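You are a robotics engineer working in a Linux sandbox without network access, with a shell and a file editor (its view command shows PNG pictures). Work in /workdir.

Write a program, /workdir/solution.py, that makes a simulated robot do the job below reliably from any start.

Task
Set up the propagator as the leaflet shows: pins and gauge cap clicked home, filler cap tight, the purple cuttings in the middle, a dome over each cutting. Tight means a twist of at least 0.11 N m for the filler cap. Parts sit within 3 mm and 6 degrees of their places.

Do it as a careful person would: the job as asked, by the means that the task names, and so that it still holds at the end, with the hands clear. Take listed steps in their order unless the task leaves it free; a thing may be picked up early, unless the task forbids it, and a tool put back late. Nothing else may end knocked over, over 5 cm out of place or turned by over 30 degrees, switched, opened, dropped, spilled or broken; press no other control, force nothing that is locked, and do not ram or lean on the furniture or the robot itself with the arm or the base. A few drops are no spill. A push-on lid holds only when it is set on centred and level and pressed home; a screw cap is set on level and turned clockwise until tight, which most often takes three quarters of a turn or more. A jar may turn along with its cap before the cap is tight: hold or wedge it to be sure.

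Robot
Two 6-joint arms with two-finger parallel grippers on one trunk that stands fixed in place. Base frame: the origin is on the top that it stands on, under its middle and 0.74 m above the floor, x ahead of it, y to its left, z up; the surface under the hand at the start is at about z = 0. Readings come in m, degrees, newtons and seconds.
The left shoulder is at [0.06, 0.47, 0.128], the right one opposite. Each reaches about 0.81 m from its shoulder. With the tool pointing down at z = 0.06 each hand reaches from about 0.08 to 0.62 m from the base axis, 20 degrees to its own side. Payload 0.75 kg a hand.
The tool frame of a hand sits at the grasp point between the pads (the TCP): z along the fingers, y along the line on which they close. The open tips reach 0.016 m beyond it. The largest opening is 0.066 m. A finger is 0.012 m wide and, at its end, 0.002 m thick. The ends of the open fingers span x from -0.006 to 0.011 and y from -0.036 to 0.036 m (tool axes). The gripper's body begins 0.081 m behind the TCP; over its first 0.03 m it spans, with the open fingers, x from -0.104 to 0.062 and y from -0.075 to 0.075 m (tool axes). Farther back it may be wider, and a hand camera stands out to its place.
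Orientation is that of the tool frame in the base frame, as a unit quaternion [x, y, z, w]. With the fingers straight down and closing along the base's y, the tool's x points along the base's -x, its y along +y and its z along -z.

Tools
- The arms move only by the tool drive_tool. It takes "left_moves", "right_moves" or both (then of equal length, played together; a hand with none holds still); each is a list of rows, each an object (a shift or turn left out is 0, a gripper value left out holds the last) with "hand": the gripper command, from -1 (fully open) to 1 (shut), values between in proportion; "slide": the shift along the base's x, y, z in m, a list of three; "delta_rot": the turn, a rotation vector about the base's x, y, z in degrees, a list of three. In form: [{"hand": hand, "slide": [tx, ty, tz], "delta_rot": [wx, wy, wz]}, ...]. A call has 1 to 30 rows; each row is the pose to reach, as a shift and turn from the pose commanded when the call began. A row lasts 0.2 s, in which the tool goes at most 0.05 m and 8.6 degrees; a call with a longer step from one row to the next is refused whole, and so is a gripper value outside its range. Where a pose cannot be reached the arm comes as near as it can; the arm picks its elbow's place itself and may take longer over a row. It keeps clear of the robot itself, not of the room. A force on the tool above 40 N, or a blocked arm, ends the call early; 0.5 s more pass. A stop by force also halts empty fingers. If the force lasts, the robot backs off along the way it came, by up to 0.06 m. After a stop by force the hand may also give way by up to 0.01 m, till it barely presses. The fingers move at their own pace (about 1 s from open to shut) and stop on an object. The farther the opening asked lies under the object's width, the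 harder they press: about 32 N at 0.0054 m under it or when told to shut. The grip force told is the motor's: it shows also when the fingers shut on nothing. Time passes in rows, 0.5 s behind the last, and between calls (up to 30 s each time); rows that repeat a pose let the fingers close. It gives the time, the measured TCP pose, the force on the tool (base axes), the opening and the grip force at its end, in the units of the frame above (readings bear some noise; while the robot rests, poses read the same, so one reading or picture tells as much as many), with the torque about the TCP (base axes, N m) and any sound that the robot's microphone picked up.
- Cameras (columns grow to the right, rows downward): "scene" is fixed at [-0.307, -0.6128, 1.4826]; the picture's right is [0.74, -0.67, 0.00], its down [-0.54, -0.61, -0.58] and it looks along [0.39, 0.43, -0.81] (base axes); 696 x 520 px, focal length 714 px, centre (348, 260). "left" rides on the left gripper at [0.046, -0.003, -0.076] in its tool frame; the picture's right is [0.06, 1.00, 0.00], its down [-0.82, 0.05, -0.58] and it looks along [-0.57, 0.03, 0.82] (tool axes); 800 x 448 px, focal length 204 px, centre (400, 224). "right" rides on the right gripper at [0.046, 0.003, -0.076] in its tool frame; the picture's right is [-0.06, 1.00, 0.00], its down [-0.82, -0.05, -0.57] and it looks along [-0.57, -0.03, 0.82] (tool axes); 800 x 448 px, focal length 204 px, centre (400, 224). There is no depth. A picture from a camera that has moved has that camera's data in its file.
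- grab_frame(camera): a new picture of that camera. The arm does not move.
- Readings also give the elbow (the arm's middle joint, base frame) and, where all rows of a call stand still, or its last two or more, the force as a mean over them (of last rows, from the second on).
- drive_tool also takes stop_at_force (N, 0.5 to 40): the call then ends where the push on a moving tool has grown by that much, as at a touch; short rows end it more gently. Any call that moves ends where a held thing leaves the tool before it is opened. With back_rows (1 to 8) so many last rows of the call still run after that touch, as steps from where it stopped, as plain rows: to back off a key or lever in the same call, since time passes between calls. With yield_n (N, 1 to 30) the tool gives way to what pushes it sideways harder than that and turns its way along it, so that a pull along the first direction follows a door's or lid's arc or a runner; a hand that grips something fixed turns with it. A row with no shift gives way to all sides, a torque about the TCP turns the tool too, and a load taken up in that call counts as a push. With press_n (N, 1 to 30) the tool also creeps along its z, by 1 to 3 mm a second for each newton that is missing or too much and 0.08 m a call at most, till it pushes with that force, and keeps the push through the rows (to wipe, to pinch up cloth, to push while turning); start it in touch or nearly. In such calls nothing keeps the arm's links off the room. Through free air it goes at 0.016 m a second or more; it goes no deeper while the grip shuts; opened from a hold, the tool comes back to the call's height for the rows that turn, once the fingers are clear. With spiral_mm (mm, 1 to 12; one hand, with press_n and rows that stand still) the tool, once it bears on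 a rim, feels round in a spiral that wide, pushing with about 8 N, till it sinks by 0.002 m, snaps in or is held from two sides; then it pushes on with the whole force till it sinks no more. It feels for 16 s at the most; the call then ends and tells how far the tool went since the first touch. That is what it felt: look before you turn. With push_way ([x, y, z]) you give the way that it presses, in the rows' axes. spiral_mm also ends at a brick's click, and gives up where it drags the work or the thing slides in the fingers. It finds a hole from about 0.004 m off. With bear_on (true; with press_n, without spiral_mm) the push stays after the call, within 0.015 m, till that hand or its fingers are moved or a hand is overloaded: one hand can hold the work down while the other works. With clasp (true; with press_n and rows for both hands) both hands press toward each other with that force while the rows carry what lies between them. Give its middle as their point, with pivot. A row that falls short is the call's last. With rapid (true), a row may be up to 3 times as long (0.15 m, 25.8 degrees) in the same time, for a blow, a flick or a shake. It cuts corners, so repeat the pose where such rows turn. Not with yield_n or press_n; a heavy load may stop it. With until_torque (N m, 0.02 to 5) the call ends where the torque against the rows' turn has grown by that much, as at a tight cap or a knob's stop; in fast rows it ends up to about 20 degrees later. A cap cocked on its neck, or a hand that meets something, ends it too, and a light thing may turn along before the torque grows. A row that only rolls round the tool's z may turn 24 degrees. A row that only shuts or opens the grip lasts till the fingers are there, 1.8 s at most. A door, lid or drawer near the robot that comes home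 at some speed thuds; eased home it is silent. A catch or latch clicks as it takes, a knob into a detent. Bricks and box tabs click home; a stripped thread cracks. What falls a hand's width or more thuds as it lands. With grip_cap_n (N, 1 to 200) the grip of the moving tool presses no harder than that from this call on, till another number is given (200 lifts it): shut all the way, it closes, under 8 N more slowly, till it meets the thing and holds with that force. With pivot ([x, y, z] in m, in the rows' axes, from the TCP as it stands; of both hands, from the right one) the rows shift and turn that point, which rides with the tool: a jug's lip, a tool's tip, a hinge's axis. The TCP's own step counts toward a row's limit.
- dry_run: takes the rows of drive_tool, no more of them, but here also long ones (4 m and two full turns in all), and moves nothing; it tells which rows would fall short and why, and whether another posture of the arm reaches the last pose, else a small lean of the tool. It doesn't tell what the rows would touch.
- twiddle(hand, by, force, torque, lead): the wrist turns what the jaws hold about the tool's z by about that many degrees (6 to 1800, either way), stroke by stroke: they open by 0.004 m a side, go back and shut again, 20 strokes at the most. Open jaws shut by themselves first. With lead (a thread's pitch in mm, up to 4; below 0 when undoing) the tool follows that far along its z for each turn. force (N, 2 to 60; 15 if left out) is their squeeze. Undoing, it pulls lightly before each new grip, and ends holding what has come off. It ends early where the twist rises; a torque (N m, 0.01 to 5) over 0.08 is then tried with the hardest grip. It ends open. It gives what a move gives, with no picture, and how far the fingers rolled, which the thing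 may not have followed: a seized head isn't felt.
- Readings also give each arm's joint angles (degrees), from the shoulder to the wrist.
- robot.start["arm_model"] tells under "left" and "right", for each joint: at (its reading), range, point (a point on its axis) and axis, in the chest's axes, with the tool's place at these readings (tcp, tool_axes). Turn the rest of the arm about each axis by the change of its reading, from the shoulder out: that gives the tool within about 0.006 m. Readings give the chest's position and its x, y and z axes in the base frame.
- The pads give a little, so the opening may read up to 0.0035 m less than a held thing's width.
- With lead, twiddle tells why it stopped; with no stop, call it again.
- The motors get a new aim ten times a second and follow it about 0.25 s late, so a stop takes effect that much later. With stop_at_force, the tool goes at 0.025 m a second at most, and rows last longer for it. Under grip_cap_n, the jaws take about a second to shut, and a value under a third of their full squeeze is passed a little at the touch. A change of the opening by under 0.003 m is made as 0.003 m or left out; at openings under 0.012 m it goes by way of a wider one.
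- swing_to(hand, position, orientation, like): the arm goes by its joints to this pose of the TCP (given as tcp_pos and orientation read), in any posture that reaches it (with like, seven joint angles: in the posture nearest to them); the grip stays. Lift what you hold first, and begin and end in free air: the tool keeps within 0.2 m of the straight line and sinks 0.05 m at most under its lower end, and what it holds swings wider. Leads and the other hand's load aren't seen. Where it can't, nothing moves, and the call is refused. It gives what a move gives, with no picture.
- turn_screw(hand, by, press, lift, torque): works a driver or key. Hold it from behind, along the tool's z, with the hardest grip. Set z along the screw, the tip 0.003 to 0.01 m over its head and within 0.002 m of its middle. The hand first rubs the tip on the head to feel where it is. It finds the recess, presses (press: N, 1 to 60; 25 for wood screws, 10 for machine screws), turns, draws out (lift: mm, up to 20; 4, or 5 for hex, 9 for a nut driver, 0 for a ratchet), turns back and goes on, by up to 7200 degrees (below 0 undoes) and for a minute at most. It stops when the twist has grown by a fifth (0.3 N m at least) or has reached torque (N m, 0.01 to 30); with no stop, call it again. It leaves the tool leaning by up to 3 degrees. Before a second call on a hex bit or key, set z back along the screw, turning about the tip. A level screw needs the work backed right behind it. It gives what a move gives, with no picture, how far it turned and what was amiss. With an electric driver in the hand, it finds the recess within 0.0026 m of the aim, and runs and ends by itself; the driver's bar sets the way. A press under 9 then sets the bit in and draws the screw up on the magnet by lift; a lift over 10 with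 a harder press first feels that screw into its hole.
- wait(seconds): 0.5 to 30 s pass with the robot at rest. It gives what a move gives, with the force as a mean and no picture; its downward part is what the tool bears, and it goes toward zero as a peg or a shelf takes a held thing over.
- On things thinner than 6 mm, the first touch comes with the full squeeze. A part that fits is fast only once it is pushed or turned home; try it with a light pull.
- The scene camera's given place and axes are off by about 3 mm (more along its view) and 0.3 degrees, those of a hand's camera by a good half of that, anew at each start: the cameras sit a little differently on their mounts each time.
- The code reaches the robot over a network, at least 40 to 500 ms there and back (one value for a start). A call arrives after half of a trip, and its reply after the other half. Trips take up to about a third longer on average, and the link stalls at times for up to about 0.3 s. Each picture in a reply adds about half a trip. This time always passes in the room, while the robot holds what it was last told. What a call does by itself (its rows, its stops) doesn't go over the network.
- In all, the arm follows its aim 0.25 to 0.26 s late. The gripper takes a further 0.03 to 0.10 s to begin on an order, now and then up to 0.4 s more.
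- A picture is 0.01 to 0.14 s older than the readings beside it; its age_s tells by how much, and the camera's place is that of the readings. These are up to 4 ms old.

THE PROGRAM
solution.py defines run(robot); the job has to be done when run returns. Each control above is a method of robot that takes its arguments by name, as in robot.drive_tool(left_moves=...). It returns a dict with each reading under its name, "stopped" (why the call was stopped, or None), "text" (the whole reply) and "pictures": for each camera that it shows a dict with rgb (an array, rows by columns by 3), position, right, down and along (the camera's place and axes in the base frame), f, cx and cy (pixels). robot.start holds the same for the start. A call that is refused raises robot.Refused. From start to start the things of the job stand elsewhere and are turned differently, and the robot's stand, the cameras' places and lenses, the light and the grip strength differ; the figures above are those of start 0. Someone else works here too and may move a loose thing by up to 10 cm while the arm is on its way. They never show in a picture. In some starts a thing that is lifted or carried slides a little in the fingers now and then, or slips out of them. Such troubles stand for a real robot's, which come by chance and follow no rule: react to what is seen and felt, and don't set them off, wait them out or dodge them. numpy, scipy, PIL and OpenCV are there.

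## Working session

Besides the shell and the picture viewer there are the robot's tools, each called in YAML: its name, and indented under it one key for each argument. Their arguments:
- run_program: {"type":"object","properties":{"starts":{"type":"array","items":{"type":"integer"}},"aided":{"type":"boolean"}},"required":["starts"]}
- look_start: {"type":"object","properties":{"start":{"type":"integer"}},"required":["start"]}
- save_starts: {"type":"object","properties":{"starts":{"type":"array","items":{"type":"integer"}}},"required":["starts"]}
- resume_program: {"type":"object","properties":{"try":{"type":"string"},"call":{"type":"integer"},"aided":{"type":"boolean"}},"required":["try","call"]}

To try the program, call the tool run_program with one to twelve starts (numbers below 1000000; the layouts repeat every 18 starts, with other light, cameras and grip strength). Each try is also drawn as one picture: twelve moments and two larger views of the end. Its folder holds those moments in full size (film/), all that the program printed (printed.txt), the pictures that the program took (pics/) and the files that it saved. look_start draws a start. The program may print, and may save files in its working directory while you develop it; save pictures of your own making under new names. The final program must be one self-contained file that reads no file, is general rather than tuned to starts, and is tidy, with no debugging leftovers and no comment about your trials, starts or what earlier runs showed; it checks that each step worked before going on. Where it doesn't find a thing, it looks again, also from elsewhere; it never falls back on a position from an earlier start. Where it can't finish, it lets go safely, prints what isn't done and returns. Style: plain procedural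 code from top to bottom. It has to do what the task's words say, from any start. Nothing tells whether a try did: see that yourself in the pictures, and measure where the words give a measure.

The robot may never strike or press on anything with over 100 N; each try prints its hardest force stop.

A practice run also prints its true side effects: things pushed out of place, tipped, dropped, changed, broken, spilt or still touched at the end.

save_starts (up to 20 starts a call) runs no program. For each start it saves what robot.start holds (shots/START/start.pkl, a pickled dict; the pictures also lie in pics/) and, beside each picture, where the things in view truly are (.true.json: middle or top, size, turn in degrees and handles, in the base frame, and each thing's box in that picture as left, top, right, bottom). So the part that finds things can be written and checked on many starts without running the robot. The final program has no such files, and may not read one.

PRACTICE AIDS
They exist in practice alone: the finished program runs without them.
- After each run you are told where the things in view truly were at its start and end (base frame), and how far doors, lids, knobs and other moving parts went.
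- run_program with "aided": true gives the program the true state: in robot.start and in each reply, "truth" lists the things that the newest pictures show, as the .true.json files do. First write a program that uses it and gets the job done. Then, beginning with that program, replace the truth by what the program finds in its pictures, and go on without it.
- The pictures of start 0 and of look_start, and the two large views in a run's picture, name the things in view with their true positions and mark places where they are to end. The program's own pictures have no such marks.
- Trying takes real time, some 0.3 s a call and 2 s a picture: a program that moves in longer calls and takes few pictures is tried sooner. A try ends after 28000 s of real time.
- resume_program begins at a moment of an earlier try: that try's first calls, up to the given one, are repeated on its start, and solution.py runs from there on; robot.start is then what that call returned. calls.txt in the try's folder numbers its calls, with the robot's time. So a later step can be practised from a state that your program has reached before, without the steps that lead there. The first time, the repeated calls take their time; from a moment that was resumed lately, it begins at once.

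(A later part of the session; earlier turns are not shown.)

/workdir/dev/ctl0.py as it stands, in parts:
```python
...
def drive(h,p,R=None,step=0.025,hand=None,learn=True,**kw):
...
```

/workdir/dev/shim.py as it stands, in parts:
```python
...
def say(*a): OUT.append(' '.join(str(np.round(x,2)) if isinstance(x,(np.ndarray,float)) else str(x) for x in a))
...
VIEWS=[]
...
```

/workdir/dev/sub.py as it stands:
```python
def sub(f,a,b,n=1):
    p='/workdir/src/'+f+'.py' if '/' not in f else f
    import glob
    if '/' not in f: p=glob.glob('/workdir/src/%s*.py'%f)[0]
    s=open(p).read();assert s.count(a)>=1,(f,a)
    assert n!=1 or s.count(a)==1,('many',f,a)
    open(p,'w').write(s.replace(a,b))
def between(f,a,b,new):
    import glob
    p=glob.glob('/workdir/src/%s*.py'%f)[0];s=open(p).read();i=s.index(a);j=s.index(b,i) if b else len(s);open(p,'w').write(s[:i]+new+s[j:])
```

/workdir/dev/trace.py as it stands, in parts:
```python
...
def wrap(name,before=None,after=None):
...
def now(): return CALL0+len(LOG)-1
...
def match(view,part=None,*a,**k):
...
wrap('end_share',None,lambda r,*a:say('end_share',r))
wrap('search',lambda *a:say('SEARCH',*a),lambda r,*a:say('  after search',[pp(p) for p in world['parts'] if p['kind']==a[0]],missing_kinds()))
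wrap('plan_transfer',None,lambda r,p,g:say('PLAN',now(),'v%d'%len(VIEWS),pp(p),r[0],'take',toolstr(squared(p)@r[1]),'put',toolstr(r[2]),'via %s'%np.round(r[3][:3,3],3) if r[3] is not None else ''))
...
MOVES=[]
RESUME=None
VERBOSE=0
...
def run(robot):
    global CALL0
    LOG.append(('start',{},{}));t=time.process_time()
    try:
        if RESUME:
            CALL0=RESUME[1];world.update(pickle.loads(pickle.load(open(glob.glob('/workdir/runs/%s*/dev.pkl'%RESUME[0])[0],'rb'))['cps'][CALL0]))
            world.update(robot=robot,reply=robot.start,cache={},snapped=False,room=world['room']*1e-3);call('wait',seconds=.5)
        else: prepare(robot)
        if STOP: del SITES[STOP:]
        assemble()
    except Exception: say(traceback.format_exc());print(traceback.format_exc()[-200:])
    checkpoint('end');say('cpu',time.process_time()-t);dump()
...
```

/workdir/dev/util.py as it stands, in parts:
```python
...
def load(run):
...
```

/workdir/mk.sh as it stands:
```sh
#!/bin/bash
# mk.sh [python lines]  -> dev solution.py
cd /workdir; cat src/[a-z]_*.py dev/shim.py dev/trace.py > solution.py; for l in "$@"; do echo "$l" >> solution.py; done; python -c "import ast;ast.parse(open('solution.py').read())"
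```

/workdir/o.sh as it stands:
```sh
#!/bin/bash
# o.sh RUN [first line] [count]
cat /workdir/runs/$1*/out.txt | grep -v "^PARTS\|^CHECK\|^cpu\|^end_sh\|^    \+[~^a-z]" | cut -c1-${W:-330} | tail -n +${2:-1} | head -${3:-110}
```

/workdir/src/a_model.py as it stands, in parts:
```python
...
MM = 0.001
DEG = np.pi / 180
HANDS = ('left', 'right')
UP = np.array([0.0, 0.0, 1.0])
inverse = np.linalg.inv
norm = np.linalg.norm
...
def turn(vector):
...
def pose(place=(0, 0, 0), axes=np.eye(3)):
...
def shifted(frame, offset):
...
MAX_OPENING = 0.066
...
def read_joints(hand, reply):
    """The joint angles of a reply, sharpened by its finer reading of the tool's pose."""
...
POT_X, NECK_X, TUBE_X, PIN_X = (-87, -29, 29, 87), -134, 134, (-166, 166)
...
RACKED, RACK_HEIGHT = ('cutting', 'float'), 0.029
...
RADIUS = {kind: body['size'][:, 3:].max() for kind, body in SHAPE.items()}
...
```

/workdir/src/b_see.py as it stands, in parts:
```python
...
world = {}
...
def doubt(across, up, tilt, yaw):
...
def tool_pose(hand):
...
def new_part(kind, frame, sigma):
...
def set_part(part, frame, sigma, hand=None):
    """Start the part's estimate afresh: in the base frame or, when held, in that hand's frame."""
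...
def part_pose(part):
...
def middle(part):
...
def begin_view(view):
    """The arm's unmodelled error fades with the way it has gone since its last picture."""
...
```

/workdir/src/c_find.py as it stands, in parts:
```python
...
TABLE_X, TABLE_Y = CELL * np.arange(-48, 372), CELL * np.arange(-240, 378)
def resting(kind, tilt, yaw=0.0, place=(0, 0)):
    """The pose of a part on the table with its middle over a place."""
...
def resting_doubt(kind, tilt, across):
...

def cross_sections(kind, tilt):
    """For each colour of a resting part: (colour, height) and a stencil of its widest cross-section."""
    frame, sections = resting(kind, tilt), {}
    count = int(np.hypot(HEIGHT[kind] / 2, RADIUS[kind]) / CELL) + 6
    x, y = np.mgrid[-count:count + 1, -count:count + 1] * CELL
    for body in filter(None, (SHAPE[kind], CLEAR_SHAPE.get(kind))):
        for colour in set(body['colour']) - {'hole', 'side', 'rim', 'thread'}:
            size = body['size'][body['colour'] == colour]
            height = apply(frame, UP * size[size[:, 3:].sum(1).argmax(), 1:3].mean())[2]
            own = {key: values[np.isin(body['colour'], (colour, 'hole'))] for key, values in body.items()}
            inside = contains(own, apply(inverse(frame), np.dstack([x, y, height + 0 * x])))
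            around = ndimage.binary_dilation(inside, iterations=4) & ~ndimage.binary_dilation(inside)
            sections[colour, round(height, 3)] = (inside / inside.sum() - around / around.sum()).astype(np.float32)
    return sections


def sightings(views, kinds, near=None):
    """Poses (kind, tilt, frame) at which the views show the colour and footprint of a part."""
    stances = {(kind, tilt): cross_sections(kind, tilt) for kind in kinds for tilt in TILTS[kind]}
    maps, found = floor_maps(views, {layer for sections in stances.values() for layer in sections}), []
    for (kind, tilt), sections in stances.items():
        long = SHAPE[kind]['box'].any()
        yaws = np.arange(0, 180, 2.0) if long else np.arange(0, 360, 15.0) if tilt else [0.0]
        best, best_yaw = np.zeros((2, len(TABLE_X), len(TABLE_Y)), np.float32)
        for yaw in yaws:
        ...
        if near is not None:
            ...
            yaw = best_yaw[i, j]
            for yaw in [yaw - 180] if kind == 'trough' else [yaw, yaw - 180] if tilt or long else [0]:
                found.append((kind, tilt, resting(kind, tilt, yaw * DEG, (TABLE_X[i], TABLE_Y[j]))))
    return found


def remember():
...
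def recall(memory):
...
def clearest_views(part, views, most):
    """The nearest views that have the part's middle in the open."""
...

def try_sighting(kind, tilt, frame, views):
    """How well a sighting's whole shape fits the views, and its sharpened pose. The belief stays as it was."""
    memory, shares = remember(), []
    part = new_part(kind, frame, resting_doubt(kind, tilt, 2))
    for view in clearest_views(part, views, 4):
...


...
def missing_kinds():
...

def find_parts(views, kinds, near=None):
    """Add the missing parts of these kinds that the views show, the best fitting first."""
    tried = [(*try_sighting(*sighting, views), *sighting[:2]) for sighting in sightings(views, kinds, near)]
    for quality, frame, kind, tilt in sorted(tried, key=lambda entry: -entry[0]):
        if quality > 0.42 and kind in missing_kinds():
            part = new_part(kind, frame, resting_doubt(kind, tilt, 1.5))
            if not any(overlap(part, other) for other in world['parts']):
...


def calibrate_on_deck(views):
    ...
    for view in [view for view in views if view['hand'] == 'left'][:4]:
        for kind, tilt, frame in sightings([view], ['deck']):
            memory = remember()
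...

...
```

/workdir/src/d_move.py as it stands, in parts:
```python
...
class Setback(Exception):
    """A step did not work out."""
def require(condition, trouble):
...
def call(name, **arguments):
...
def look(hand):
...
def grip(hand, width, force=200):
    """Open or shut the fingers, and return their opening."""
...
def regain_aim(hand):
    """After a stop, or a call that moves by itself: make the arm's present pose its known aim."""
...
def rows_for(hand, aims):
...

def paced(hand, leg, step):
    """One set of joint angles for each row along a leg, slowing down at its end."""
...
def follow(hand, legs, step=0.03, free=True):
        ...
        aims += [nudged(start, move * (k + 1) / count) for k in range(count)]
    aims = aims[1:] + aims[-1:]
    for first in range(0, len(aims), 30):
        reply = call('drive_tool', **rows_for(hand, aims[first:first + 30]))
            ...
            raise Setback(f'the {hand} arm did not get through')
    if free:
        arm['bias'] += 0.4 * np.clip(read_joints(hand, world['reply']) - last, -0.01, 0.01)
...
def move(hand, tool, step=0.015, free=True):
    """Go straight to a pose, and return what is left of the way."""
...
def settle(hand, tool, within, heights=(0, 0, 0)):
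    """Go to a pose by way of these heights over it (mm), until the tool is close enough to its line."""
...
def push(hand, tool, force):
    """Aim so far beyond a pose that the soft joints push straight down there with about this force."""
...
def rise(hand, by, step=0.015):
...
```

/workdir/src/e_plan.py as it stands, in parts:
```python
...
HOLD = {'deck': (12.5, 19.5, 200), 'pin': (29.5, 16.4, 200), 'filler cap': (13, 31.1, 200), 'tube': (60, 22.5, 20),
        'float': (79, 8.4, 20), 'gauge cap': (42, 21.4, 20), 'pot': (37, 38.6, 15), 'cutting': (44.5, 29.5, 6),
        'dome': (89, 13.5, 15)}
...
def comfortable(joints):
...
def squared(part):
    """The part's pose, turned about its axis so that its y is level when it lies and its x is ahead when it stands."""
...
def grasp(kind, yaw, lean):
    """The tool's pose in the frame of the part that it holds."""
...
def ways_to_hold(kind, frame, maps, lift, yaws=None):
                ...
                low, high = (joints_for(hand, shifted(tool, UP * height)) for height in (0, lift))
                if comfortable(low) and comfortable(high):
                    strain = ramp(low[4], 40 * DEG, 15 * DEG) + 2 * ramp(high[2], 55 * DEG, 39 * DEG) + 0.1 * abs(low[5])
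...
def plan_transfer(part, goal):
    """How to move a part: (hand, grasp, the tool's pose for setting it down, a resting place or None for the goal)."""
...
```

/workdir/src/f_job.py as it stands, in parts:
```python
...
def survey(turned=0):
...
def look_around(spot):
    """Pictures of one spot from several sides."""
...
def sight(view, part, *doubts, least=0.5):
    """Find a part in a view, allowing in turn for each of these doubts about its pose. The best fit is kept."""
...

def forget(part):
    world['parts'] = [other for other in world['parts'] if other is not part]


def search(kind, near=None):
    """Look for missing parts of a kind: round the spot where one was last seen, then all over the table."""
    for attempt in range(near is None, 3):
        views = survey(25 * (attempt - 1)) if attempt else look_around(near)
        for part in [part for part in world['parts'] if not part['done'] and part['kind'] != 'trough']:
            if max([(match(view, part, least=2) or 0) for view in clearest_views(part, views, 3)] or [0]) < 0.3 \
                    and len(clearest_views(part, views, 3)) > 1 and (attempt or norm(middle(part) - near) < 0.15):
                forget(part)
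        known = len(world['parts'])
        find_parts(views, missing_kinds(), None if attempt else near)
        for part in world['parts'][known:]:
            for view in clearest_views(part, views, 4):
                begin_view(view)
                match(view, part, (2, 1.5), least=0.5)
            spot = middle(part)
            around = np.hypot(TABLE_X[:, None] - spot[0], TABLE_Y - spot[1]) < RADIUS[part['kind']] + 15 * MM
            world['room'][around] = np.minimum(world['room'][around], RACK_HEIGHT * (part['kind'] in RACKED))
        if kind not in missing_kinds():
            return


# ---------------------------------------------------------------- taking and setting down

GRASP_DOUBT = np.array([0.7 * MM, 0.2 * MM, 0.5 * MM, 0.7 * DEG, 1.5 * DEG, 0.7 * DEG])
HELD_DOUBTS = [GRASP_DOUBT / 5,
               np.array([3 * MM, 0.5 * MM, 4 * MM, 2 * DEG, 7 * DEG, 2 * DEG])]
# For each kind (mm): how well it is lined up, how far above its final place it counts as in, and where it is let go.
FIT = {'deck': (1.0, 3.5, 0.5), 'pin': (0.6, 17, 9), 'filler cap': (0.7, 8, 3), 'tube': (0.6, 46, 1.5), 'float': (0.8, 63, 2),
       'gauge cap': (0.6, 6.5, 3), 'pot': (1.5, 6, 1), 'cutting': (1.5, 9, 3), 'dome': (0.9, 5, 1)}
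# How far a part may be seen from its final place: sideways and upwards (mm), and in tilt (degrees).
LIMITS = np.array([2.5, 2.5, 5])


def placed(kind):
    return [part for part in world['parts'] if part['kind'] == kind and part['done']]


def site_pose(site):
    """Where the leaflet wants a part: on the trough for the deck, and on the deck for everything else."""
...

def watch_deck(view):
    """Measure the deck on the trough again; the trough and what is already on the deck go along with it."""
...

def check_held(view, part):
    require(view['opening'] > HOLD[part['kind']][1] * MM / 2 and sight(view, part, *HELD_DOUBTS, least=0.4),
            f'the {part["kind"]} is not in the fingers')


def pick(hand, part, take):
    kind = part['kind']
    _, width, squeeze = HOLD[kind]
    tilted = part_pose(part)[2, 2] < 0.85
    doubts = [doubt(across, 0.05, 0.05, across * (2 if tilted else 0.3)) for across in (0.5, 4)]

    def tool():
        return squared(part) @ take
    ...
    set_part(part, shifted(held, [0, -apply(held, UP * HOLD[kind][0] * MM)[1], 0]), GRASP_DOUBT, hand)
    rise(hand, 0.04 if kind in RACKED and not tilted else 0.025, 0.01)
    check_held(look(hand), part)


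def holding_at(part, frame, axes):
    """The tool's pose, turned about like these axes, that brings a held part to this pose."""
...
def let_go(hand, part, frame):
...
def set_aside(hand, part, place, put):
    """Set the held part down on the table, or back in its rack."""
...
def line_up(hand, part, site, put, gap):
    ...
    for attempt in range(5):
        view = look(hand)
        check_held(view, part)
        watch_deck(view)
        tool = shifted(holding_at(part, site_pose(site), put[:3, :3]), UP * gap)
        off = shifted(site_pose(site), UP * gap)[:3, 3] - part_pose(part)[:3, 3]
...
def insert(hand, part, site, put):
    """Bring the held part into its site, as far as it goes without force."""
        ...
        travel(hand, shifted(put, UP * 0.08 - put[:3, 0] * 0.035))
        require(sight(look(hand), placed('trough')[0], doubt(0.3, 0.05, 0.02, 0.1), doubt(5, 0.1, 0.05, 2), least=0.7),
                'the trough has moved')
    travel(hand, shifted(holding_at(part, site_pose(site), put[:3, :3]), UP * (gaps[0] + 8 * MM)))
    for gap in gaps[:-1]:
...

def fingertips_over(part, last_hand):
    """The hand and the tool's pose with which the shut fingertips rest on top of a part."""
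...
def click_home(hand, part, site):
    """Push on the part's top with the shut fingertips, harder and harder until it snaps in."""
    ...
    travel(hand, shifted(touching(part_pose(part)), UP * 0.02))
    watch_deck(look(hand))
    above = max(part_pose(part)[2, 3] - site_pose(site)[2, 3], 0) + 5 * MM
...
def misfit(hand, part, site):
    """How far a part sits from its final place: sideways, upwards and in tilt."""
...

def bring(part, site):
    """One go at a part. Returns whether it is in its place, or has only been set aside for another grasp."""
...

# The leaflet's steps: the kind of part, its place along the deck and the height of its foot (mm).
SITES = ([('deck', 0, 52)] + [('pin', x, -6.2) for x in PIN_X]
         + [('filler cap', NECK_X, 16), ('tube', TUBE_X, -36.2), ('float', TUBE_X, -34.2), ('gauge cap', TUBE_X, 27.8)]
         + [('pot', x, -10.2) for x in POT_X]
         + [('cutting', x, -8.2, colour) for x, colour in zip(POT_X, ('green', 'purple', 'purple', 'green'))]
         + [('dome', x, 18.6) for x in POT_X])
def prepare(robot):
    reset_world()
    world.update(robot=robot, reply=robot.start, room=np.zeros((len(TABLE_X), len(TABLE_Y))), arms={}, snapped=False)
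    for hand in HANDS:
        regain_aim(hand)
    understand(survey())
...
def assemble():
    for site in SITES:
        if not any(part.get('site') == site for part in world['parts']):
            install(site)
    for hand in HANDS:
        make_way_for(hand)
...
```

```bash
cd /workdir/dev && python tx.py 019 234 267-276; python - <<'E'
import pickle,glob
D=pickle.load(open('/workdir/runs/019_start0/dev.pkl','rb'));print([l for l in D['log'][270-234][2]['text'].split('\n') if not l.startswith(('right','chest'))]);print(D['log'][269-234][2]['text'][:300]);print(D['log'][268-234][2]['text'][:500])
E
python show.py 019 3 420 5:filler_cap,deck,pin:130:0 6:filler_cap,deck,pin:130:0 7:filler_cap,deck,pin:80:45
```

```text
267 drive_tool l {} t 466.5 [0.3279, 0.3029, 0.0936] [0.311, 0.951, -0.002, 0.002] F [0.1, -2.3, 8.7] M [0.31, 0.19, -0.02] w 0.0304 []
268 wait l {'seconds': 0.5} t 467.7 [0.3279, 0.3029, 0.0934] [0.311, 0.951, -0.002, 0.002] F [-1.3, 0.0, 9.4] M [0.4, 0.1, -0.04] w 0.0304 []
270 twiddle l {'by': 900, 'force': 30, 'torque': 0.2, 'lead': 3} t 539.6 [0.3267, 0.2983, 0.0838] [0.97, -0.244, -0.006, -0.005] F [1.4, -3.2, 7.5] M [0.16, 0.07, -0.02] w 0.0653 [('fingers rolled', 224.0), ('strokes', 5)]
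271 swing_to l {} t 540.7 [0.3266, 0.2981, 0.0839] [0.97, -0.244, -0.006, -0.004] F [-2.7, 0.7, -1.0] M [-0.03, -0.42, -0.02] w 0.0657 []
272 drive_tool l {'grip_cap_n': 200} t 542.4 [0.3269, 0.2985, 0.084] [0.969, -0.245, -0.006, -0.004] F [0.5, -1.2, -1.9] M [-0.06, -0.19, 0.01] w 0.0449 []
273 drive_tool l {} t 544.8 [0.3261, 0.3004, 0.1277] [0.98, -0.199, -0.009, -0.006] F [-0.3, -0.5, -8.6] M [-0.13, -0.34, -0.06] w 0.0447 []
274 drive_tool l {'grip_cap_n': 200} t 547.0 [0.3261, 0.3001, 0.128] [0.98, -0.199, -0.009, -0.005] F [-0.1, -0.5, 1.2] M [0.13, 0.02, -0.01] w 0.0657 []
275 wait l {'seconds': 0.5} t 548.3 [0.3261, 0.3001, 0.128] [0.98, -0.198, -0.008, -0.005] F [0.6, 0.0, -0.9] M [0.08, 0.03, -0.03] w 0.0657 []
['time: 539.6', 'left_tcp_pos: [0.3267, 0.2983, 0.0838]', 'left_orientation: [0.97, -0.244, -0.006, -0.005]', 'left_wrist_force: [1.4, -3.2, 7.5]', 'left_mean force: [0.49, -2.48, 6.49]', 'left_torque: [0.16, 0.07, -0.02]', 'left_width: 0.0653', 'left_grip_force: 0.1', 'left_joint angles: [32.9, -0.4, 0.0, 119.3, -0.4, 61.9, -175.3]', 'left_elbow: [0.1081, 0.439, 0.4279]', 'fingers rolled: 224.0', 'strokes: 5']
taken
time: 467.7
left_tcp_pos: [0.3279, 0.3029, 0.0934]
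left_orientation: [0.311, 0.951, -0.002, 0.002]
left_wrist_force: [-1.3, 0.0, 9.4]
left_mean force: [0.17, -1.41, 9.54]
left_torque: [0.4, 0.1, -0.04]
left_width: 0.0304
left_grip_force: 32.3
left_joint angles: [31.9, -2.2, 0.0, 119.4, 0.1, 62.5, -4.4]
left_elbow: [0.1012, 0.4449, 0.4302]
right_tcp_pos: [0.304, -0.4702, 0.2609]
right_orientation: [-0.009, 1.0, -0.012, 0.009]
right_wrist_force: [2.1, 0.6, 0.9]
right_mean force: [2.16, 0.09, -0.04
```

View /workdir/v/a.png

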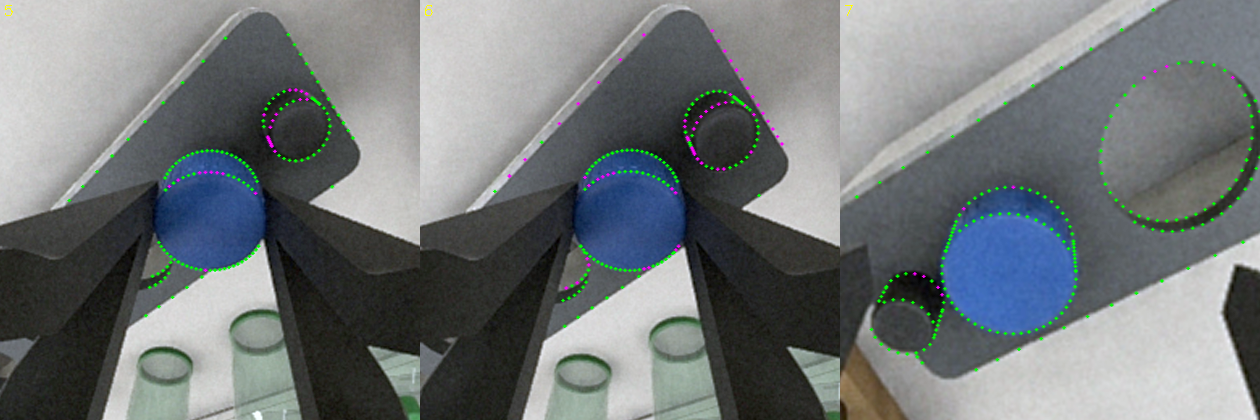

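```bash
cd /workdir && cat > dev/x_cap.py <<'E'
def screw_tight(hand):
    part=[p for p in world['parts'] if p['hand']==hand][0];site=SITES[3];tot=0;over=0
    tool=holding_at(part,site_pose(site),tool_pose(hand)[:3,:3])
    for stroke in range(8):
        push(hand,shifted(tool,UP*max(tool_pose(hand)[2,3]-tool[2,3]-2*MM,0)),3)
        a0=world['arms'][hand]['aim'].copy();q0=read_joints(hand,world['reply'])
        for k in range(1,10):
            aim=a0@pose(axes=turn(UP*k*10*DEG));r=call('drive_tool',**rows_for(hand,[aim@pose(axes=turn(UP*d*DEG)) for d in(-7,-3,0,0,0)]));world['arms'][hand]['aim']=aim
            q=read_joints(hand,r);say(stroke,k,'roll',(q-q0)[5]/DEG,'Mz',r[hand+'_torque'][2],'Fz',r[hand+'_mean force'][2],(tool_pose(hand)[:3,3]-tool[:3,3])*1e3,r[hand+'_width'])
            over+=abs(r[hand+'_torque'][2])>.25
            if over>=4: return
        move(hand,tool_pose(hand),free=False)
        grip(hand,.039);move(hand,shifted(tool,UP*max(tool_pose(hand)[2,3]-tool[2,3],0)));v=look(hand);watch_deck(v);say('deck yaw',np.arctan2(*site_pose(site)[1::-1,0])/DEG,site_pose(site)[:2,3]*1e3)
        grip(hand,0)
E
./mk.sh "RESUME=('017_start0',234)" STOP=4 "$(cat dev/x_cap.py)"
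```

```text
(no output)
```

resume_program:
  try: "017_start0"
  call: 234

```text
start 0: the program ran to its end; ended at 648 s after 134 calls; force stops 0; side effects: none; picture: runs/020_start0/film.png
truly, at the start (base frame, m): propagator trough middle [0.347, 0.169, 0.03], turned -81.0 degrees; propagator deck middle [0.232, 0.192, 0.013], turned -93.0 degrees; wick pot middle [0.104, -0.061, 0.02], turned 175.0 degrees; green cutting middle [0.261, 0.43, 0.055], turned 91.0 degrees; plant dome middle [0.473, 0.252, 0.046], turned 100.0 degrees; wick pot middle [0.529, -0.087, 0.02], turned -14.0 degrees; purple cutting middle [0.093, 0.285, 0.05], turned 18.0 degrees; plant dome middle [0.473, 0.324, 0.046], turned 101.0 degrees; wick pot middle [0.389, -0.066, 0.02], turned 69.0 degrees; purple cutting middle [0.327, 0.431, 0.055], turned -109.0 degrees; plant dome middle [0.468, 0.164, 0.046], turned 0.0 degrees; wick pot middle [0.502, -0.012, 0.02], turned 94.0 degrees; green cutting middle [0.491, 0.393, 0.05], turned -45.0 degrees; plant dome middle [0.457, 0.074, 0.046], turned -59.0 degrees; gauge tube middle [0.483, -0.184, 0.036], turned 71.0 degrees; gauge float middle [0.403, -0.132, 0.048], turned 90.0 degrees
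truly, at the end (base frame, m): propagator trough middle [0.348, 0.17, 0.03], turned -81.0 degrees; propagator deck middle [0.348, 0.169, 0.065], turned -81.0 degrees; wick pot middle [0.104, -0.061, 0.02], turned 175.0 degrees; green cutting middle [0.261, 0.43, 0.055], turned 91.0 degrees; plant dome middle [0.473, 0.252, 0.046], turned 100.0 degrees; wick pot middle [0.529, -0.087, 0.02], turned -14.0 degrees; purple cutting middle [0.093, 0.285, 0.05], turned 18.0 degrees; plant dome middle [0.473, 0.324, 0.046], turned 101.0 degrees; wick pot middle [0.389, -0.066, 0.02], turned 69.0 degrees; purple cutting middle [0.327, 0.431, 0.055], turned -109.0 degrees; plant dome middle [0.468, 0.164, 0.046], turned 0.0 degrees; wick pot middle [0.502, -0.012, 0.02], turned 94.0 degrees; green cutting middle [0.491, 0.393, 0.05], turned -45.0 degrees; plant dome middle [0.457, 0.074, 0.046], turned -59.0 degrees; gauge tube middle [0.483, -0.184, 0.036], turned 71.0 degrees; gauge float middle [0.403, -0.132, 0.048], turned 90.0 degrees
```

```bash
cd /workdir && ./o.sh 020 | grep -v "^  push"
```

```text
== INSTALL ('filler cap', -134, 16)
PLAN 238 v0 filler cap@[285 503   8] left take yaw-90 tilt0 put yaw-36 tilt0 
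  shut 30.4 32.5
  lined 259 v4 [-0.64  0.51 13.27]
  lower 3.0 off [-0.67 -0.33  4.49]
0 1 roll 9.75 Mz 0.06 Fz 4.3 [-0.48  0.51  4.43] 0.03
0 2 roll 19.79 Mz 0.02 Fz 6.88 [-0.49  0.43  4.31] 0.03
0 3 roll 29.85 Mz 0.06 Fz 7.03 [-0.36  0.35  4.24] 0.03
0 4 roll 39.53 Mz 0.09 Fz 4.56 [-0.33  0.36  4.09] 0.03
0 5 roll 49.65 Mz 0.09 Fz 6.94 [-0.21  0.43  3.99] 0.03
0 6 roll 59.89 Mz 0.07 Fz 8.03 [-0.25  0.47  3.86] 0.03
0 7 roll 69.88 Mz 0.01 Fz 9.01 [-0.28  0.47  3.79] 0.03
0 8 roll 79.67 Mz 0.03 Fz 7.28 [-0.28  0.5   3.59] 0.03
0 9 roll 89.78 Mz 0.02 Fz 7.51 [-0.29  0.46  3.52] 0.03
deck yaw -81.15 [327.32 300.55]
  shut 30.2 31.8
1 1 roll 9.19 Mz 0.09 Fz 11.27 [-0.32  0.44  2.79] 0.03
1 2 roll 19.19 Mz 0.07 Fz 9.91 [-0.42  0.45  2.69] 0.03
1 3 roll 29.06 Mz 0.11 Fz 12.26 [-0.49  0.59  2.42] 0.03
1 4 roll 39.37 Mz 0.05 Fz 10.48 [-0.5   0.6   2.33] 0.03
1 5 roll 48.94 Mz 0.11 Fz 10.08 [-0.48  0.6   2.18] 0.03
1 6 roll 58.95 Mz 0.08 Fz 10.4 [-0.42  0.58  1.99] 0.03
1 7 roll 69.08 Mz 0.11 Fz 8.55 [-0.53  0.57  1.89] 0.03
1 8 roll 78.9 Mz 0.1 Fz 10.4 [-0.54  0.48  1.81] 0.03
1 9 roll 88.94 Mz 0.12 Fz 10.1 [-0.51  0.51  1.73] 0.03
deck yaw -81.07 [327.12 300.74]
  shut 30.4 32.1
2 1 roll 9.22 Mz 0.11 Fz 10.96 [-0.94  0.95  0.37] 0.03
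2 2 roll 19.31 Mz 0.08 Fz 7.05 [-0.72  1.05  0.3 ] 0.03
2 3 roll 29.28 Mz 0.08 Fz 6.48 [-0.58  1.27  0.15] 0.03
2 4 roll 39.2 Mz 0.12 Fz 7.0 [-0.44  1.21  0.01] 0.03
2 5 roll 49.6 Mz 0.06 Fz 9.23 [-0.16  1.17 -0.14] 0.03
2 6 roll 58.99 Mz 0.09 Fz 7.02 [-0.04  1.18 -0.2 ] 0.03
2 7 roll 69.29 Mz 0.1 Fz 7.22 [ 0.05  1.2  -0.27] 0.03
2 8 roll 79.48 Mz 0.06 Fz 4.21 [ 0.22  1.2  -0.28] 0.03
2 9 roll 89.36 Mz 0.1 Fz 7.35 [ 0.42  1.02 -0.31] 0.03
deck yaw -81.13 [327.23 300.43]
  shut 30.0 32.4
3 1 roll 10.13 Mz 0.02 Fz 8.03 [-0.36 -0.17  0.03] 0.03
3 2 roll 19.91 Mz 0.04 Fz 10.19 [-0.39 -0.03 -0.23] 0.03
3 3 roll 30.09 Mz 0.04 Fz 8.22 [-0.45 -0.03 -0.3 ] 0.03
3 4 roll 39.89 Mz 0.04 Fz 8.05 [-0.43 -0.03 -0.43] 0.03
3 5 roll 49.82 Mz 0.04 Fz 9.57 [-0.33  0.21 -0.69] 0.03
3 6 roll 60.09 Mz 0.07 Fz 7.28 [-0.46  0.25 -0.72] 0.03
3 7 roll 69.97 Mz 0.04 Fz 8.2 [-0.39  0.24 -0.82] 0.03
3 8 roll 80.04 Mz 0.04 Fz 6.11 [-0.45  0.19 -0.84] 0.03
3 9 roll 90.11 Mz 0.04 Fz 4.4 [-0.52  0.21 -0.92] 0.03
deck yaw -81.15 [327.37 300.34]
  shut 30.4 32.4
4 1 roll 9.39 Mz 0.06 Fz 3.47 [-0.61  0.58 -0.7 ] 0.03
4 2 roll 19.59 Mz 0.04 Fz 1.87 [-0.54  0.49 -0.78] 0.03
4 3 roll 29.51 Mz 0.04 Fz 1.42 [-0.55  0.4  -0.79] 0.03
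4 4 roll 39.52 Mz -0.01 Fz 1.41 [-0.48  0.36 -0.73] 0.03
4 5 roll 49.62 Mz 0.04 Fz -0.1 [-0.42  0.34 -0.77] 0.03
4 6 roll 59.47 Mz 0.06 Fz 0.19 [-0.47  0.41 -0.77] 0.03
4 7 roll 69.68 Mz 0.05 Fz 2.56 [-0.44  0.29 -0.76] 0.03
4 8 roll 79.48 Mz 0.05 Fz -0.07 [-0.45  0.3  -0.77] 0.03
4 9 roll 89.6 Mz 0.04 Fz 1.61 [-0.35  0.29 -1.01] 0.03
deck yaw -81.33 [328.16 300.29]
  shut 30.2 32.1
5 1 roll 9.58 Mz 0.09 Fz 2.0 [-0.08  0.01  0.44] 0.03
5 2 roll 19.48 Mz 0.1 Fz 4.12 [-0.04 -0.01  0.43] 0.03
5 3 roll 29.59 Mz 0.04 Fz 8.52 [-0.03 -0.    0.28] 0.03
5 4 roll 39.68 Mz 0.07 Fz 6.88 [-0.07  0.02  0.15] 0.03
5 5 roll 49.59 Mz 0.03 Fz 7.72 [-0.15 -0.01  0.08] 0.03
5 6 roll 60.07 Mz 0.04 Fz 6.32 [-0.24  0.01  0.06] 0.03
5 7 roll 69.67 Mz 0.11 Fz 2.88 [-0.23  0.02  0.04] 0.03
5 8 roll 79.29 Mz 0.2 Fz 3.6 [-0.35  0.1   0.01] 0.03
5 9 roll 89.12 Mz 0.27 Fz 5.46 [-0.36  0.1  -0.08] 0.03
deck yaw -81.27 [327.55 300.21]
  shut 30.4 32.2
6 1 roll 8.52 Mz 0.38 Fz 5.05 [-0.13  0.25 -0.  ] 0.03
6 2 roll 18.92 Mz 0.39 Fz 7.24 [ 0.07  0.58 -0.1 ] 0.03
6 3 roll 27.9 Mz 0.57 Fz 7.17 [ 0.05  1.02 -0.31] 0.03
  MISFIT 367 v12 filler cap [ 0.14 -0.65  1.34]
```

```bash
cd /workdir/dev && python - <<'E'
from sub import *
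between('d_',"    aims = aims[1:] + aims[-1:]\n","    if free:","    drive(hand, aims[1:] + aims[-1:])\n")
sub('d_',"def paced(",'''def drive(hand, aims):
    for first in range(0, len(aims), 30):
        reply = call('drive_tool', **rows_for(hand, aims[first:first + 30]))
        world['arms'][hand]['aim'] = aims[first:first + 30][-1]
        if reply['stopped'] or 'out of reach' in reply['text']:
            regain_aim(hand)
            raise Setback(f'the {hand} arm did not get through')


def roll(hand, angle):
    """Turn the tool clockwise about its own axis, and return the torque that stands against it."""
    aim = world['arms'][hand]['aim']
    drive(hand, [aim @ pose(axes=turn(UP * share * angle)) for share in (0.3, 0.7, 1, 1, 1)])
    return world['reply'][hand + '_torque'][2]


def paced(''')
sub('e_',"if comfortable(low) and comfortable(high):","if comfortable(low) and comfortable(high) and (kind != 'filler cap' or low[5] < 70 * DEG):")
between('f_',"def screw_tight","def fingertips_over",'''def screw_tight(hand, part, site):
    """Turn the cap down in quarter turns that keep clear of the pin, until the torque has risen well over the goal.
    A push from above holds the trough on the table."""
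    home, torques = holding_at(part, site_pose(site), tool_pose(hand)[:3, :3]), []
    for _ in range(14):
        push(hand, shifted(home, UP * (tool_pose(hand)[2, 3] - home[2, 3] - 1 * MM)), 5)
        for _ in range(9):
            torques.append(roll(hand, 10 * DEG))
            if len(torques) > 1 and min(torques[-2:]) > np.clip(np.percentile(torques, 30), 0.05, 0.15) + TIGHT:
                return
        move(hand, tool_pose(hand), free=False)
        grip(hand, HOLD['filler cap'][1] * MM + 8 * MM)
        settle(hand, shifted(home, UP * max(tool_pose(hand)[2, 3] - home[2, 3], 0)), 1 * MM)
        require(grip(hand, 0) > 0.025, 'the filler cap has come off')
    let_go(hand, part, site_pose(site))
    raise Setback('the filler cap does not get tight')


''')
sub('f_',"LIMITS = np.array([2.5, 2.5, 5])\n","LIMITS = np.array([2.5, 2.5, 5])\n# The rise in torque over that of the free thread at which the filler cap counts as tight (N m).\nTIGHT = 0.16\n")
sub('f_',"('filler cap', NECK_X, 16)","('filler cap', NECK_X, 15.5)")
sub('f_',"def pick(hand, part, take):","def take_hold(hand, part, take):")
sub('f_',"""    rise(hand, 0.04 if kind in RACKED and not tilted else 0.025, 0.01)
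    check_held(look(hand), part)
""","""

def pick(hand, part, take):
    take_hold(hand, part, take)
    rise(hand, 0.04 if part['kind'] in RACKED and part_pose(part)[2, 2] > 0.85 else 0.025, 0.01)
    check_held(look(hand), part)
""")
between('f_',"def bring(","# The leaflet's steps",'''def is_in(part, site):
    off = inverse(site_pose(site)) @ part_pose(part)
    return norm(off[:2, 3]) < 3 * MM and off[2, 3] < FIT[part['kind']][1] * MM and off[2, 2] > np.cos(6 * DEG)


def bring(part, site):
    """One go at a part. Returns whether it is in its place, or has only been set aside for another grasp."""
    kind, clicks = part['kind'], part['kind'] in ('pin', 'gauge cap')
    hand, take, put, place = plan_transfer(part, site_pose(site))
    if kind == 'filler cap' and is_in(part, site):
        take_hold(hand, part, inverse(squared(part)) @ put)
    elif not (clicks and is_in(part, site)):
        pick(hand, part, take)
        if place is not None:
            set_aside(hand, part, place, put)
            return False
        world['snapped'] = False
        insert(hand, part, site, put)
    if kind == 'filler cap':
        screw_tight(hand, part, site)
    if part['hand']:
        let_go(hand, part, part_pose(part) if clicks else site_pose(site))
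    for _ in range(2):
        if clicks and not world['snapped']:
            hand = click_home(hand, part, site)
    require((abs(misfit(hand, part, site)) < LIMITS).all(), f'the {kind} does not sit right')
    if clicks and not world['snapped']:
        print(f'the {kind} is pressed right down, but no snap was heard')
    return True


def free_hands():
    """Put back whatever is still held, and lift both hands clear."""
    for part in [part for part in world['parts'] if part['hand']]:
        hand = part['hand']
        try:
            require(world['reply'][hand + '_width'] > HOLD[part['kind']][1] * MM / 2, 'it has slipped out')
            set_aside(hand, part, *part['origin'])
        except Setback:
            set_part(part, part_pose(part), doubt(5, 5, 5, 5))
    for hand in HANDS:
        if tool_pose(hand)[2, 3] < 0.2:
            grip(hand, min(world['reply'][hand + '_width'] + 8 * MM, MAX_OPENING))
            rise(hand, 0.06, 0.01)


def install(site):
    """Bring a part to its site, starting over after each setback. Returns whether it is there."""
    kind, suspect, searches = site[0], None, 0
    for _ in range(12):
        try:
            if suspect:
                free_hands()
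                find_base()
                search(kind, suspect)
                suspect = None
            parts = [part for part in world['parts'] if part['kind'] == kind and not part['done']
                     and part['purple'] == ('purple' in site)]
            if not parts:
                if searches == 2:
                    break
                searches += 1
                search(kind, turned=25 * searches)
                continue
            suspect = min(parts, key=lambda part: norm(middle(part) - site_pose(site)[:3, 3]))
            if bring(suspect, site):
                suspect.update(done=True, site=site)
                return True
            suspect = None
        except Setback as trouble:
            print(f'{trouble}; trying again')
    return False


''')
between('f_',"def forget(","# ---------------------------------------------------------------- taking",'''def forget(part):
    world['parts'] = [other for other in world['parts'] if other is not part]


def still_there(part, views):
    nearest, memory = clearest_views(part, views, 3), remember()
    shares = [match(view, part, least=2) for view in nearest]
    recall(memory)
    shares = [share for share in shares if share is not None]
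    return len(shares) < 2 or max(shares) > 0.35


def search(kind, suspect=None, turned=0):
    """Look again: round the last known place of a part that gave trouble, or else all over the table."""
    spot = middle(suspect) if suspect else None
    views = look_around(spot) if suspect else survey(turned)
    for part in world['parts']:
        if part is suspect or not part['done'] and (not suspect or norm(middle(part) - spot) < 0.15) \\
                and not still_there(part, views):
            forget(part)
    known = len(world['parts'])
    find_parts(views, missing_kinds(), spot, [(kind, part_pose(suspect), doubt(2, 2, 3, 3))] if suspect else [])
    for part in world['parts'][known:]:
        for view in clearest_views(part, views, 4):
            begin_view(view)
            match(view, part, (2, 1.5), least=0.5)
        around = np.hypot(TABLE_X[:, None] - middle(part)[0], TABLE_Y - middle(part)[1]) < RADIUS[part['kind']] + 15 * MM
        world['room'][around] = np.minimum(world['room'][around], RACK_HEIGHT * (part['kind'] in RACKED))


def find_base():
    """If the trough has been lost from sight: find it, or the deck on it, at its new place."""
    if world['base lost']:
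        base = (placed('deck') + placed('trough'))[0]
        old, views = part_pose(base), look_around(middle(base))
        found = [try_sighting(*sighting, views) for sighting in sightings(views, [base['kind']], middle(base), old[2, 3])
                 if sighting[1][:3, 0] @ old[:3, 0] > 0]
        quality, frame = max(found + [(0.0, old)], key=lambda entry: entry[0])
        require(quality > 0.3, 'the trough is not to be seen')
        set_part(base, frame, doubt(2, 0.05, 0.1, 1))
        watch_base(clearest_views(base, views, 1)[0])


''')
between('f_',"def watch_deck(","def check_held",'''def watch_base(view):
    """Measure the trough again, or the deck once that is on it; all that is in place goes along with it."""
    base = (placed('deck') + placed('trough'))[0]
    world['base lost'] = not sight(view, base, doubt(0.3, 0.05, 0.02, 0.1), doubt(5, 0.1, 0.05, 2),
                                   least=0.45 if base['kind'] == 'deck' else 0.6)
    require(not world['base lost'], 'the trough has moved')
    for part in world['parts']:
        if part['done'] and part is not base:
            frame = site_pose(part['site']) if 'site' in part else shifted(part_pose(base), -UP * base['site'][2] * MM)
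            set_part(part, frame, doubt(0.5, 0.5, 0.5, 1))


''')
sub('f_',"""        require(sight(look(hand), placed('trough')[0], doubt(0.3, 0.05, 0.02, 0.1), doubt(5, 0.1, 0.05, 2), least=0.7),
                'the trough has moved')
""","""        watch_base(look(hand))
""")
sub('f_',"""        check_held(view, part)
        watch_deck(view)
""","""        check_held(view, part)
        if placed('deck'):
            watch_base(view)
""")
sub('f_',"""    view = look(hand)
    watch_deck(view)
""","""    view = look(hand)
    if placed('deck'):
        watch_base(view)
""")
sub('f_',"watch_deck(look(hand))","watch_base(look(hand))")
sub('f_',"arms={}, snapped=False)\n","arms={}, snapped=False)\n    world['base lost'] = False\n")
sub('c_',"def sightings(views, kinds, near=None):\n    \"\"\"Poses (kind, tilt, frame) at which the views show the colour and footprint of a part.\"\"\"\n    stances = {(kind, tilt): cross_sections(kind, tilt) for",
 "def sightings(views, kinds, near=None, level=0.0):\n    \"\"\"Where the views show the colour and footprint of a part that rests at this level: (kind, pose, doubt).\"\"\"\n    stances = {(kind, tilt): cross_sections(kind, tilt, level) for")
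sub('c_',"def cross_sections(kind, tilt):","def cross_sections(kind, tilt, level):")
sub('c_',"sections[colour, round(height, 3)]","sections[colour, round(height + level, 3)]")
sub('c_',"                found.append((kind, tilt, resting(kind, tilt, yaw * DEG, (TABLE_X[i], TABLE_Y[j]))))",
"                frame = shifted(resting(kind, tilt, yaw * DEG, (TABLE_X[i], TABLE_Y[j])), UP * level)\n                found.append((kind, frame, resting_doubt(kind, tilt, 2)))")
sub('c_',"def try_sighting(kind, tilt, frame, views):","def try_sighting(kind, frame, sigma, views):")
sub('c_',"    part = new_part(kind, frame, resting_doubt(kind, tilt, 2))","    part = new_part(kind, frame, sigma)")
sub('c_',"def find_parts(views, kinds, near=None):","def find_parts(views, kinds, near=None, hints=()):")
sub('c_',"""    tried = [(*try_sighting(*sighting, views), *sighting[:2]) for sighting in sightings(views, kinds, near)]
    for quality, frame, kind, tilt in sorted""","""    tried = [(*try_sighting(kind, frame, sigma, views), kind, sigma)
             for kind, frame, sigma in [*sightings(views, kinds, near), *hints]]
    for quality, frame, kind, sigma in sorted""")
sub('c_',"part = new_part(kind, frame, resting_doubt(kind, tilt, 1.5))","part = new_part(kind, frame, 0.75 * sigma)")
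sub('c_',"for kind, tilt, frame in sightings([view], ['deck']):","for kind, frame, _ in sightings([view], ['deck']):")
sub('f_',"""        if not any(part.get('site') == site for part in world['parts']):
            install(site)
""","""        if not any(part.get('site') == site for part in world['parts']):
            require(install(site), f'the {site[0]} is not done')
""")
s=open('/workdir/dev/trace.py').read()
s=s.replace("wrap('search',lambda *a:say('SEARCH',*a),lambda r,*a:say(","wrap('search',lambda *a,**k:say('SEARCH',now(),'v%d'%len(VIEWS),a[0],k),lambda r,*a,**k:say(")
s=s.replace("call('wait',seconds=.5)","world['base lost']=False;call('wait',seconds=.5)")
s=s.replace("RESUME=None","""_print=print
def print(*a): say('!!',now(),'v%d'%(len(VIEWS)-1),*a);_print(*a)
TQ=[]
wrap('roll',None,lambda r,*a:TQ.append(r))
wrap('screw_tight',None,lambda r,*a:say('  screwed',len(TQ),np.round(np.percentile(TQ,30),2),TQ[-6:]))
RESUME=None""").replace("print(traceback.format_exc()[-200:])","_print(traceback.format_exc()[-120:])")
open('/workdir/dev/trace.py','w').write(s)
E
cd /workdir && ./mk.sh "RESUME=('017_start0',234)"
```

```text
(no output)
```

resume_program:
  try: "017_start0"
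  call: 234

```text
start 0: the program ran to its end; ended at 1249 s after 461 calls; force stops 0; side effects: none; picture: runs/021_start0/film.png
truly, at the start (base frame, m): propagator trough middle [0.347, 0.169, 0.03], turned -81.0 degrees; propagator deck middle [0.232, 0.192, 0.013], turned -93.0 degrees; wick pot middle [0.104, -0.061, 0.02], turned 175.0 degrees; green cutting middle [0.261, 0.43, 0.055], turned 91.0 degrees; plant dome middle [0.473, 0.252, 0.046], turned 100.0 degrees; wick pot middle [0.529, -0.087, 0.02], turned -14.0 degrees; purple cutting middle [0.093, 0.285, 0.05], turned 18.0 degrees; plant dome middle [0.473, 0.324, 0.046], turned 101.0 degrees; wick pot middle [0.389, -0.066, 0.02], turned 69.0 degrees; purple cutting middle [0.327, 0.431, 0.055], turned -109.0 degrees; plant dome middle [0.468, 0.164, 0.046], turned 0.0 degrees; wick pot middle [0.502, -0.012, 0.02], turned 94.0 degrees; green cutting middle [0.491, 0.393, 0.05], turned -45.0 degrees; plant dome middle [0.457, 0.074, 0.046], turned -59.0 degrees; gauge tube middle [0.483, -0.184, 0.036], turned 71.0 degrees; gauge float middle [0.403, -0.132, 0.048], turned 90.0 degrees
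truly, at the end (base frame, m): propagator trough middle [0.348, 0.169, 0.03], turned -81.0 degrees; propagator deck middle [0.348, 0.169, 0.065], turned -81.0 degrees; wick pot middle [0.104, -0.061, 0.02], turned 175.0 degrees; green cutting middle [0.261, 0.43, 0.055], turned 91.0 degrees; plant dome middle [0.473, 0.252, 0.046], turned 100.0 degrees; wick pot middle [0.529, -0.087, 0.02], turned -14.0 degrees; purple cutting middle [0.093, 0.285, 0.05], turned 18.0 degrees; plant dome middle [0.473, 0.324, 0.046], turned 101.0 degrees; wick pot middle [0.389, -0.066, 0.02], turned 69.0 degrees; purple cutting middle [0.327, 0.431, 0.055], turned -109.0 degrees; plant dome middle [0.468, 0.164, 0.046], turned 0.0 degrees; wick pot middle [0.502, -0.012, 0.02], turned 94.0 degrees; green cutting middle [0.491, 0.393, 0.05], turned -45.0 degrees; plant dome middle [0.46, 0.075, 0.046], turned -59.0 degrees; gauge tube middle [0.37, 0.036, 0.052], turned 168.0 degrees; gauge float middle [0.406, 0.074, 0.004], turned -175.0 degrees
the float is not in its place; trying again
the float is not in its place; trying again
there is no clear grasp on the float; trying again
there is no clear grasp on the float; trying again
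there is no clear grasp on the float; trying again
there is no clear grasp on the float; trying again
there is no clear grasp on the float; trying again
there is no clear grasp on the float; trying again
there is no clear grasp on the float; trying again
there is no clear grasp on the float; trying again
there is no clear grasp on the float; trying again
there is no clear grasp on the float; trying again
^^^^^^^
  File "solution.py", line 925, in require
    raise Setback(trouble)
<run_path>.Setback: the float is not done
```

```bash
cd /workdir && W=200 ./o.sh 021 1 200
```

```text
== INSTALL ('filler cap', -134, 15.5)
PLAN 238 v0 filler cap@[285 503   8] left take yaw-60 tilt0 put yaw-36 tilt0 
  shut 30.2 31.9
  lined 264 v5 [-0.13  0.64 14.08]
  lower 3.0 off [1.31 0.98 4.32]
  push 268 5 [-5.6, 4.3, 7.4] [ 0.39 -0.61  1.02] yaw-36 tilt0
  shut 30.4 31.7
  push 282 5 [2.6, 0.1, 19.3] [ 0.64 -0.23  0.77] yaw-35 tilt0
  shut 30.2 32.1
  push 297 5 [1.4, -0.9, 15.9] [ 0.19 -0.11  0.93] yaw-35 tilt0
  shut 30.4 32.2
  push 311 5 [0.0, 1.1, 13.0] [ 0.42 -0.2   1.01] yaw-36 tilt0
  shut 30.2 31.8
  push 325 5 [2.5, -0.3, 16.5] [0.21 0.12 0.85] yaw-35 tilt0
  shut 30.4 32.2
  push 341 5 [-3.1, 5.2, 13.6] [ 0.29 -0.1   0.89] yaw-35 tilt0
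  screwed 54 0.05 [0.11, 0.1, 0.14, 0.16, 0.24, 0.24]
  MISFIT 355 v7 filler cap [ 0.25 -0.5   0.99]
== INSTALL ('tube', 134, -36.2)
PLAN 358 v8 tube@[ 481 -187   36] right take yaw0 tilt30 put yaw98 tilt29 
  shut 21.2 17.9
  v11 held tube [0.59, 0.57, 0.69]  [-0.6 -0.4  4.7] [ 0.1  1.8 -0.1]
  lined 379 v12 [ 0.36  0.05 55.2 ]
  lower 38.0 off [-4.6   0.28 47.84]
  v15 held tube [0.68, 0.68, 0.76]  [ 3.7 -0.3 -2.1] [ 0.3  5.4 -0.3]
  lined 397 v16 [ 0.   -0.02 55.94]
  lower 38.0 off [-5.58  1.63 48.45]
  v17 held tube [0.53, 0.55, 0.79]  [ 3.3 -0.3 -4.9] [ 0.1  3.  -0.1]
  lined 409 v19 [-0.06  0.6  53.73]
  lower 38.0 off [-7.07  0.32 49.12]
  v20 held tube [0.54, 0.52, 0.72]  [ 5.5 -0.5 -5.4] [ 0.3  8.1 -0.7]
  lined 420 v22 [ 0.25 -0.2  56.18]
  lower 38.0 off [-1.24 -0.21 40.4 ]
  lower 1.5 off [-2.77 -0.36  4.24]
  MISFIT 429 v24 tube [ 0.69 -0.49  0.81]
== INSTALL ('float', 134, -34.2)
PLAN 431 v25 float@[ 401 -135   47] right take yaw75 tilt29 put yaw53 tilt30 
  shut 7.8 20.2
  v27 held float [0.78, 0.79, 0.93]  [-4.7 -0.4  2.2] [ 0.1 -2.9 -0. ]
  lined 452 v29 [-0.04  0.41 76.43]
  lower 55.0 off [-5.27  6.14 68.03]
  lined 470 v33 [-0.17  0.69 72.88]
  lower 55.0 off [-2.53  3.76 59.53]
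  v34 held float [0.81, 0.81, 0.9]  [ 3.1 -0.1 -3.3] [0.  1.9 0. ]
  lower 2.0 off [ 0.39 -0.41  3.09]
  v35 see float [0.03, 0.04, 0.05, 0.04] FAIL [0. 0. 0.] [0. 0. 0.]
!! 479 v35 the float is not in its place; trying again
SEARCH 481 v36 float {}
  after search ['float@[275  -1   3] ax[-0.98 -0.22 -0.02]'] []
PLAN 497 v40 float@[275  -1   3] ax[-0.98 -0.22 -0.02] left take yaw12 tilt49 put yaw-156 tilt42 
  shut 7.8 21.4
  v42 held float [0.78, 0.77, 0.89]  [-3.2  0.3  4.1] [-0.1 -1.  -0.1]
  v44 held float [0.6, 0.62, 0.77]  [-1.9  0.1 13.6] [0.3 2.1 0.3]
  lined 526 v45 [-0.09  1.11 74.3 ]
  lower 55.0 off [ 0.3  -0.57 53.66]
  v46 held float [0.79, 0.83, 0.96]  [-4.   0.3  0.5] [-0.2 -2.9 -0.2]
  lower 2.0 off [ 2.65 10.13 20.87]
   [531 drive_tool] left hand out of reach, approached as far as the arm can: row 1 (row 1: the arm can't take that pose from this posture; short by 0.0 m and 3.0 degrees) | heard: thud
  v47 see float [0.01, 0.01, 0.06, 0.03] FAIL [0. 0. 0.] [0. 0. 0.]
!! 535 v47 the float is not in its place; trying again
SEARCH 537 v48 float {}
  after search ['float@[406  71   4] ax[-0.08  1.   -0.01]'] []
!! 551 v51 there is no clear grasp on the float; trying again
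SEARCH 553 v52 float {}
  after search ['float@[406  72   4] ax[ 0.08 -1.   -0.01]'] []
!! 567 v55 there is no clear grasp on the float; trying again
SEARCH 569 v56 float {}
  after search ['float@[406  71   3] ax[ 0.07 -1.    0.  ]'] []
!! 583 v59 there is no clear grasp on the float; trying again
SEARCH 585 v60 float {}
  after search ['float@[406  72   3] ax[ 0.07 -1.    0.01]'] []
!! 599 v63 there is no clear grasp on the float; trying again
SEARCH 601 v64 float {}
  after search ['float@[406  71   3] ax[ 0.07 -1.    0.  ]'] []
!! 615 v67 there is no clear grasp on the float; trying again
SEARCH 617 v68 float {}
  after search ['float@[406  71   4] ax[ 0.07 -1.   -0.01]'] []
!! 631 v71 there is no clear grasp on the float; trying again
SEARCH 633 v72 float {}
  after search ['float@[406  72   4] ax[-0.07  1.   -0.  ]'] []
!! 647 v75 there is no clear grasp on the float; trying again
SEARCH 649 v76 float {}
  after search ['float@[406  71   3] ax[-0.08  1.   -0.  ]'] []
!! 663 v79 there is no clear grasp on the float; trying again
SEARCH 665 v80 float {}
  after search ['float@[406  71   4] ax[-0.07  1.   -0.  ]'] []
!! 679 v83 there is no clear grasp on the float; trying again
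SEARCH 681 v84 float {}
  after search ['float@[406  72   4] ax[ 0.07 -1.   -0.  ]'] []
!! 695 v87 there is no clear grasp on the float; trying again
Traceback (most recent call last):
  File "solution.py", line 1783, in run
  File "solution.py", line 1682, in assemble
  File "solution.py", line 925, in require
<run_path>.Setback: the float is not done
```

```bash
cd /workdir/dev && export OPENBLAS_NUM_THREADS=1 && python show.py 021 5 280 10:tube:70:15 11:tube:70:15 12:tube,deck:70:15 13:tube,deck:70:15 15:tube,deck:70:15 27:float:70:15 28:float,tube:70:15 29:float,tube:70:15 30:float,tube:70:15 33:float,tube:70:15 34:float,tube:70:15 42:float:70:15 44:float,tube:70:15 45:float,tube:70:15 46:float,tube:70:15
```

```text
(no output)
```

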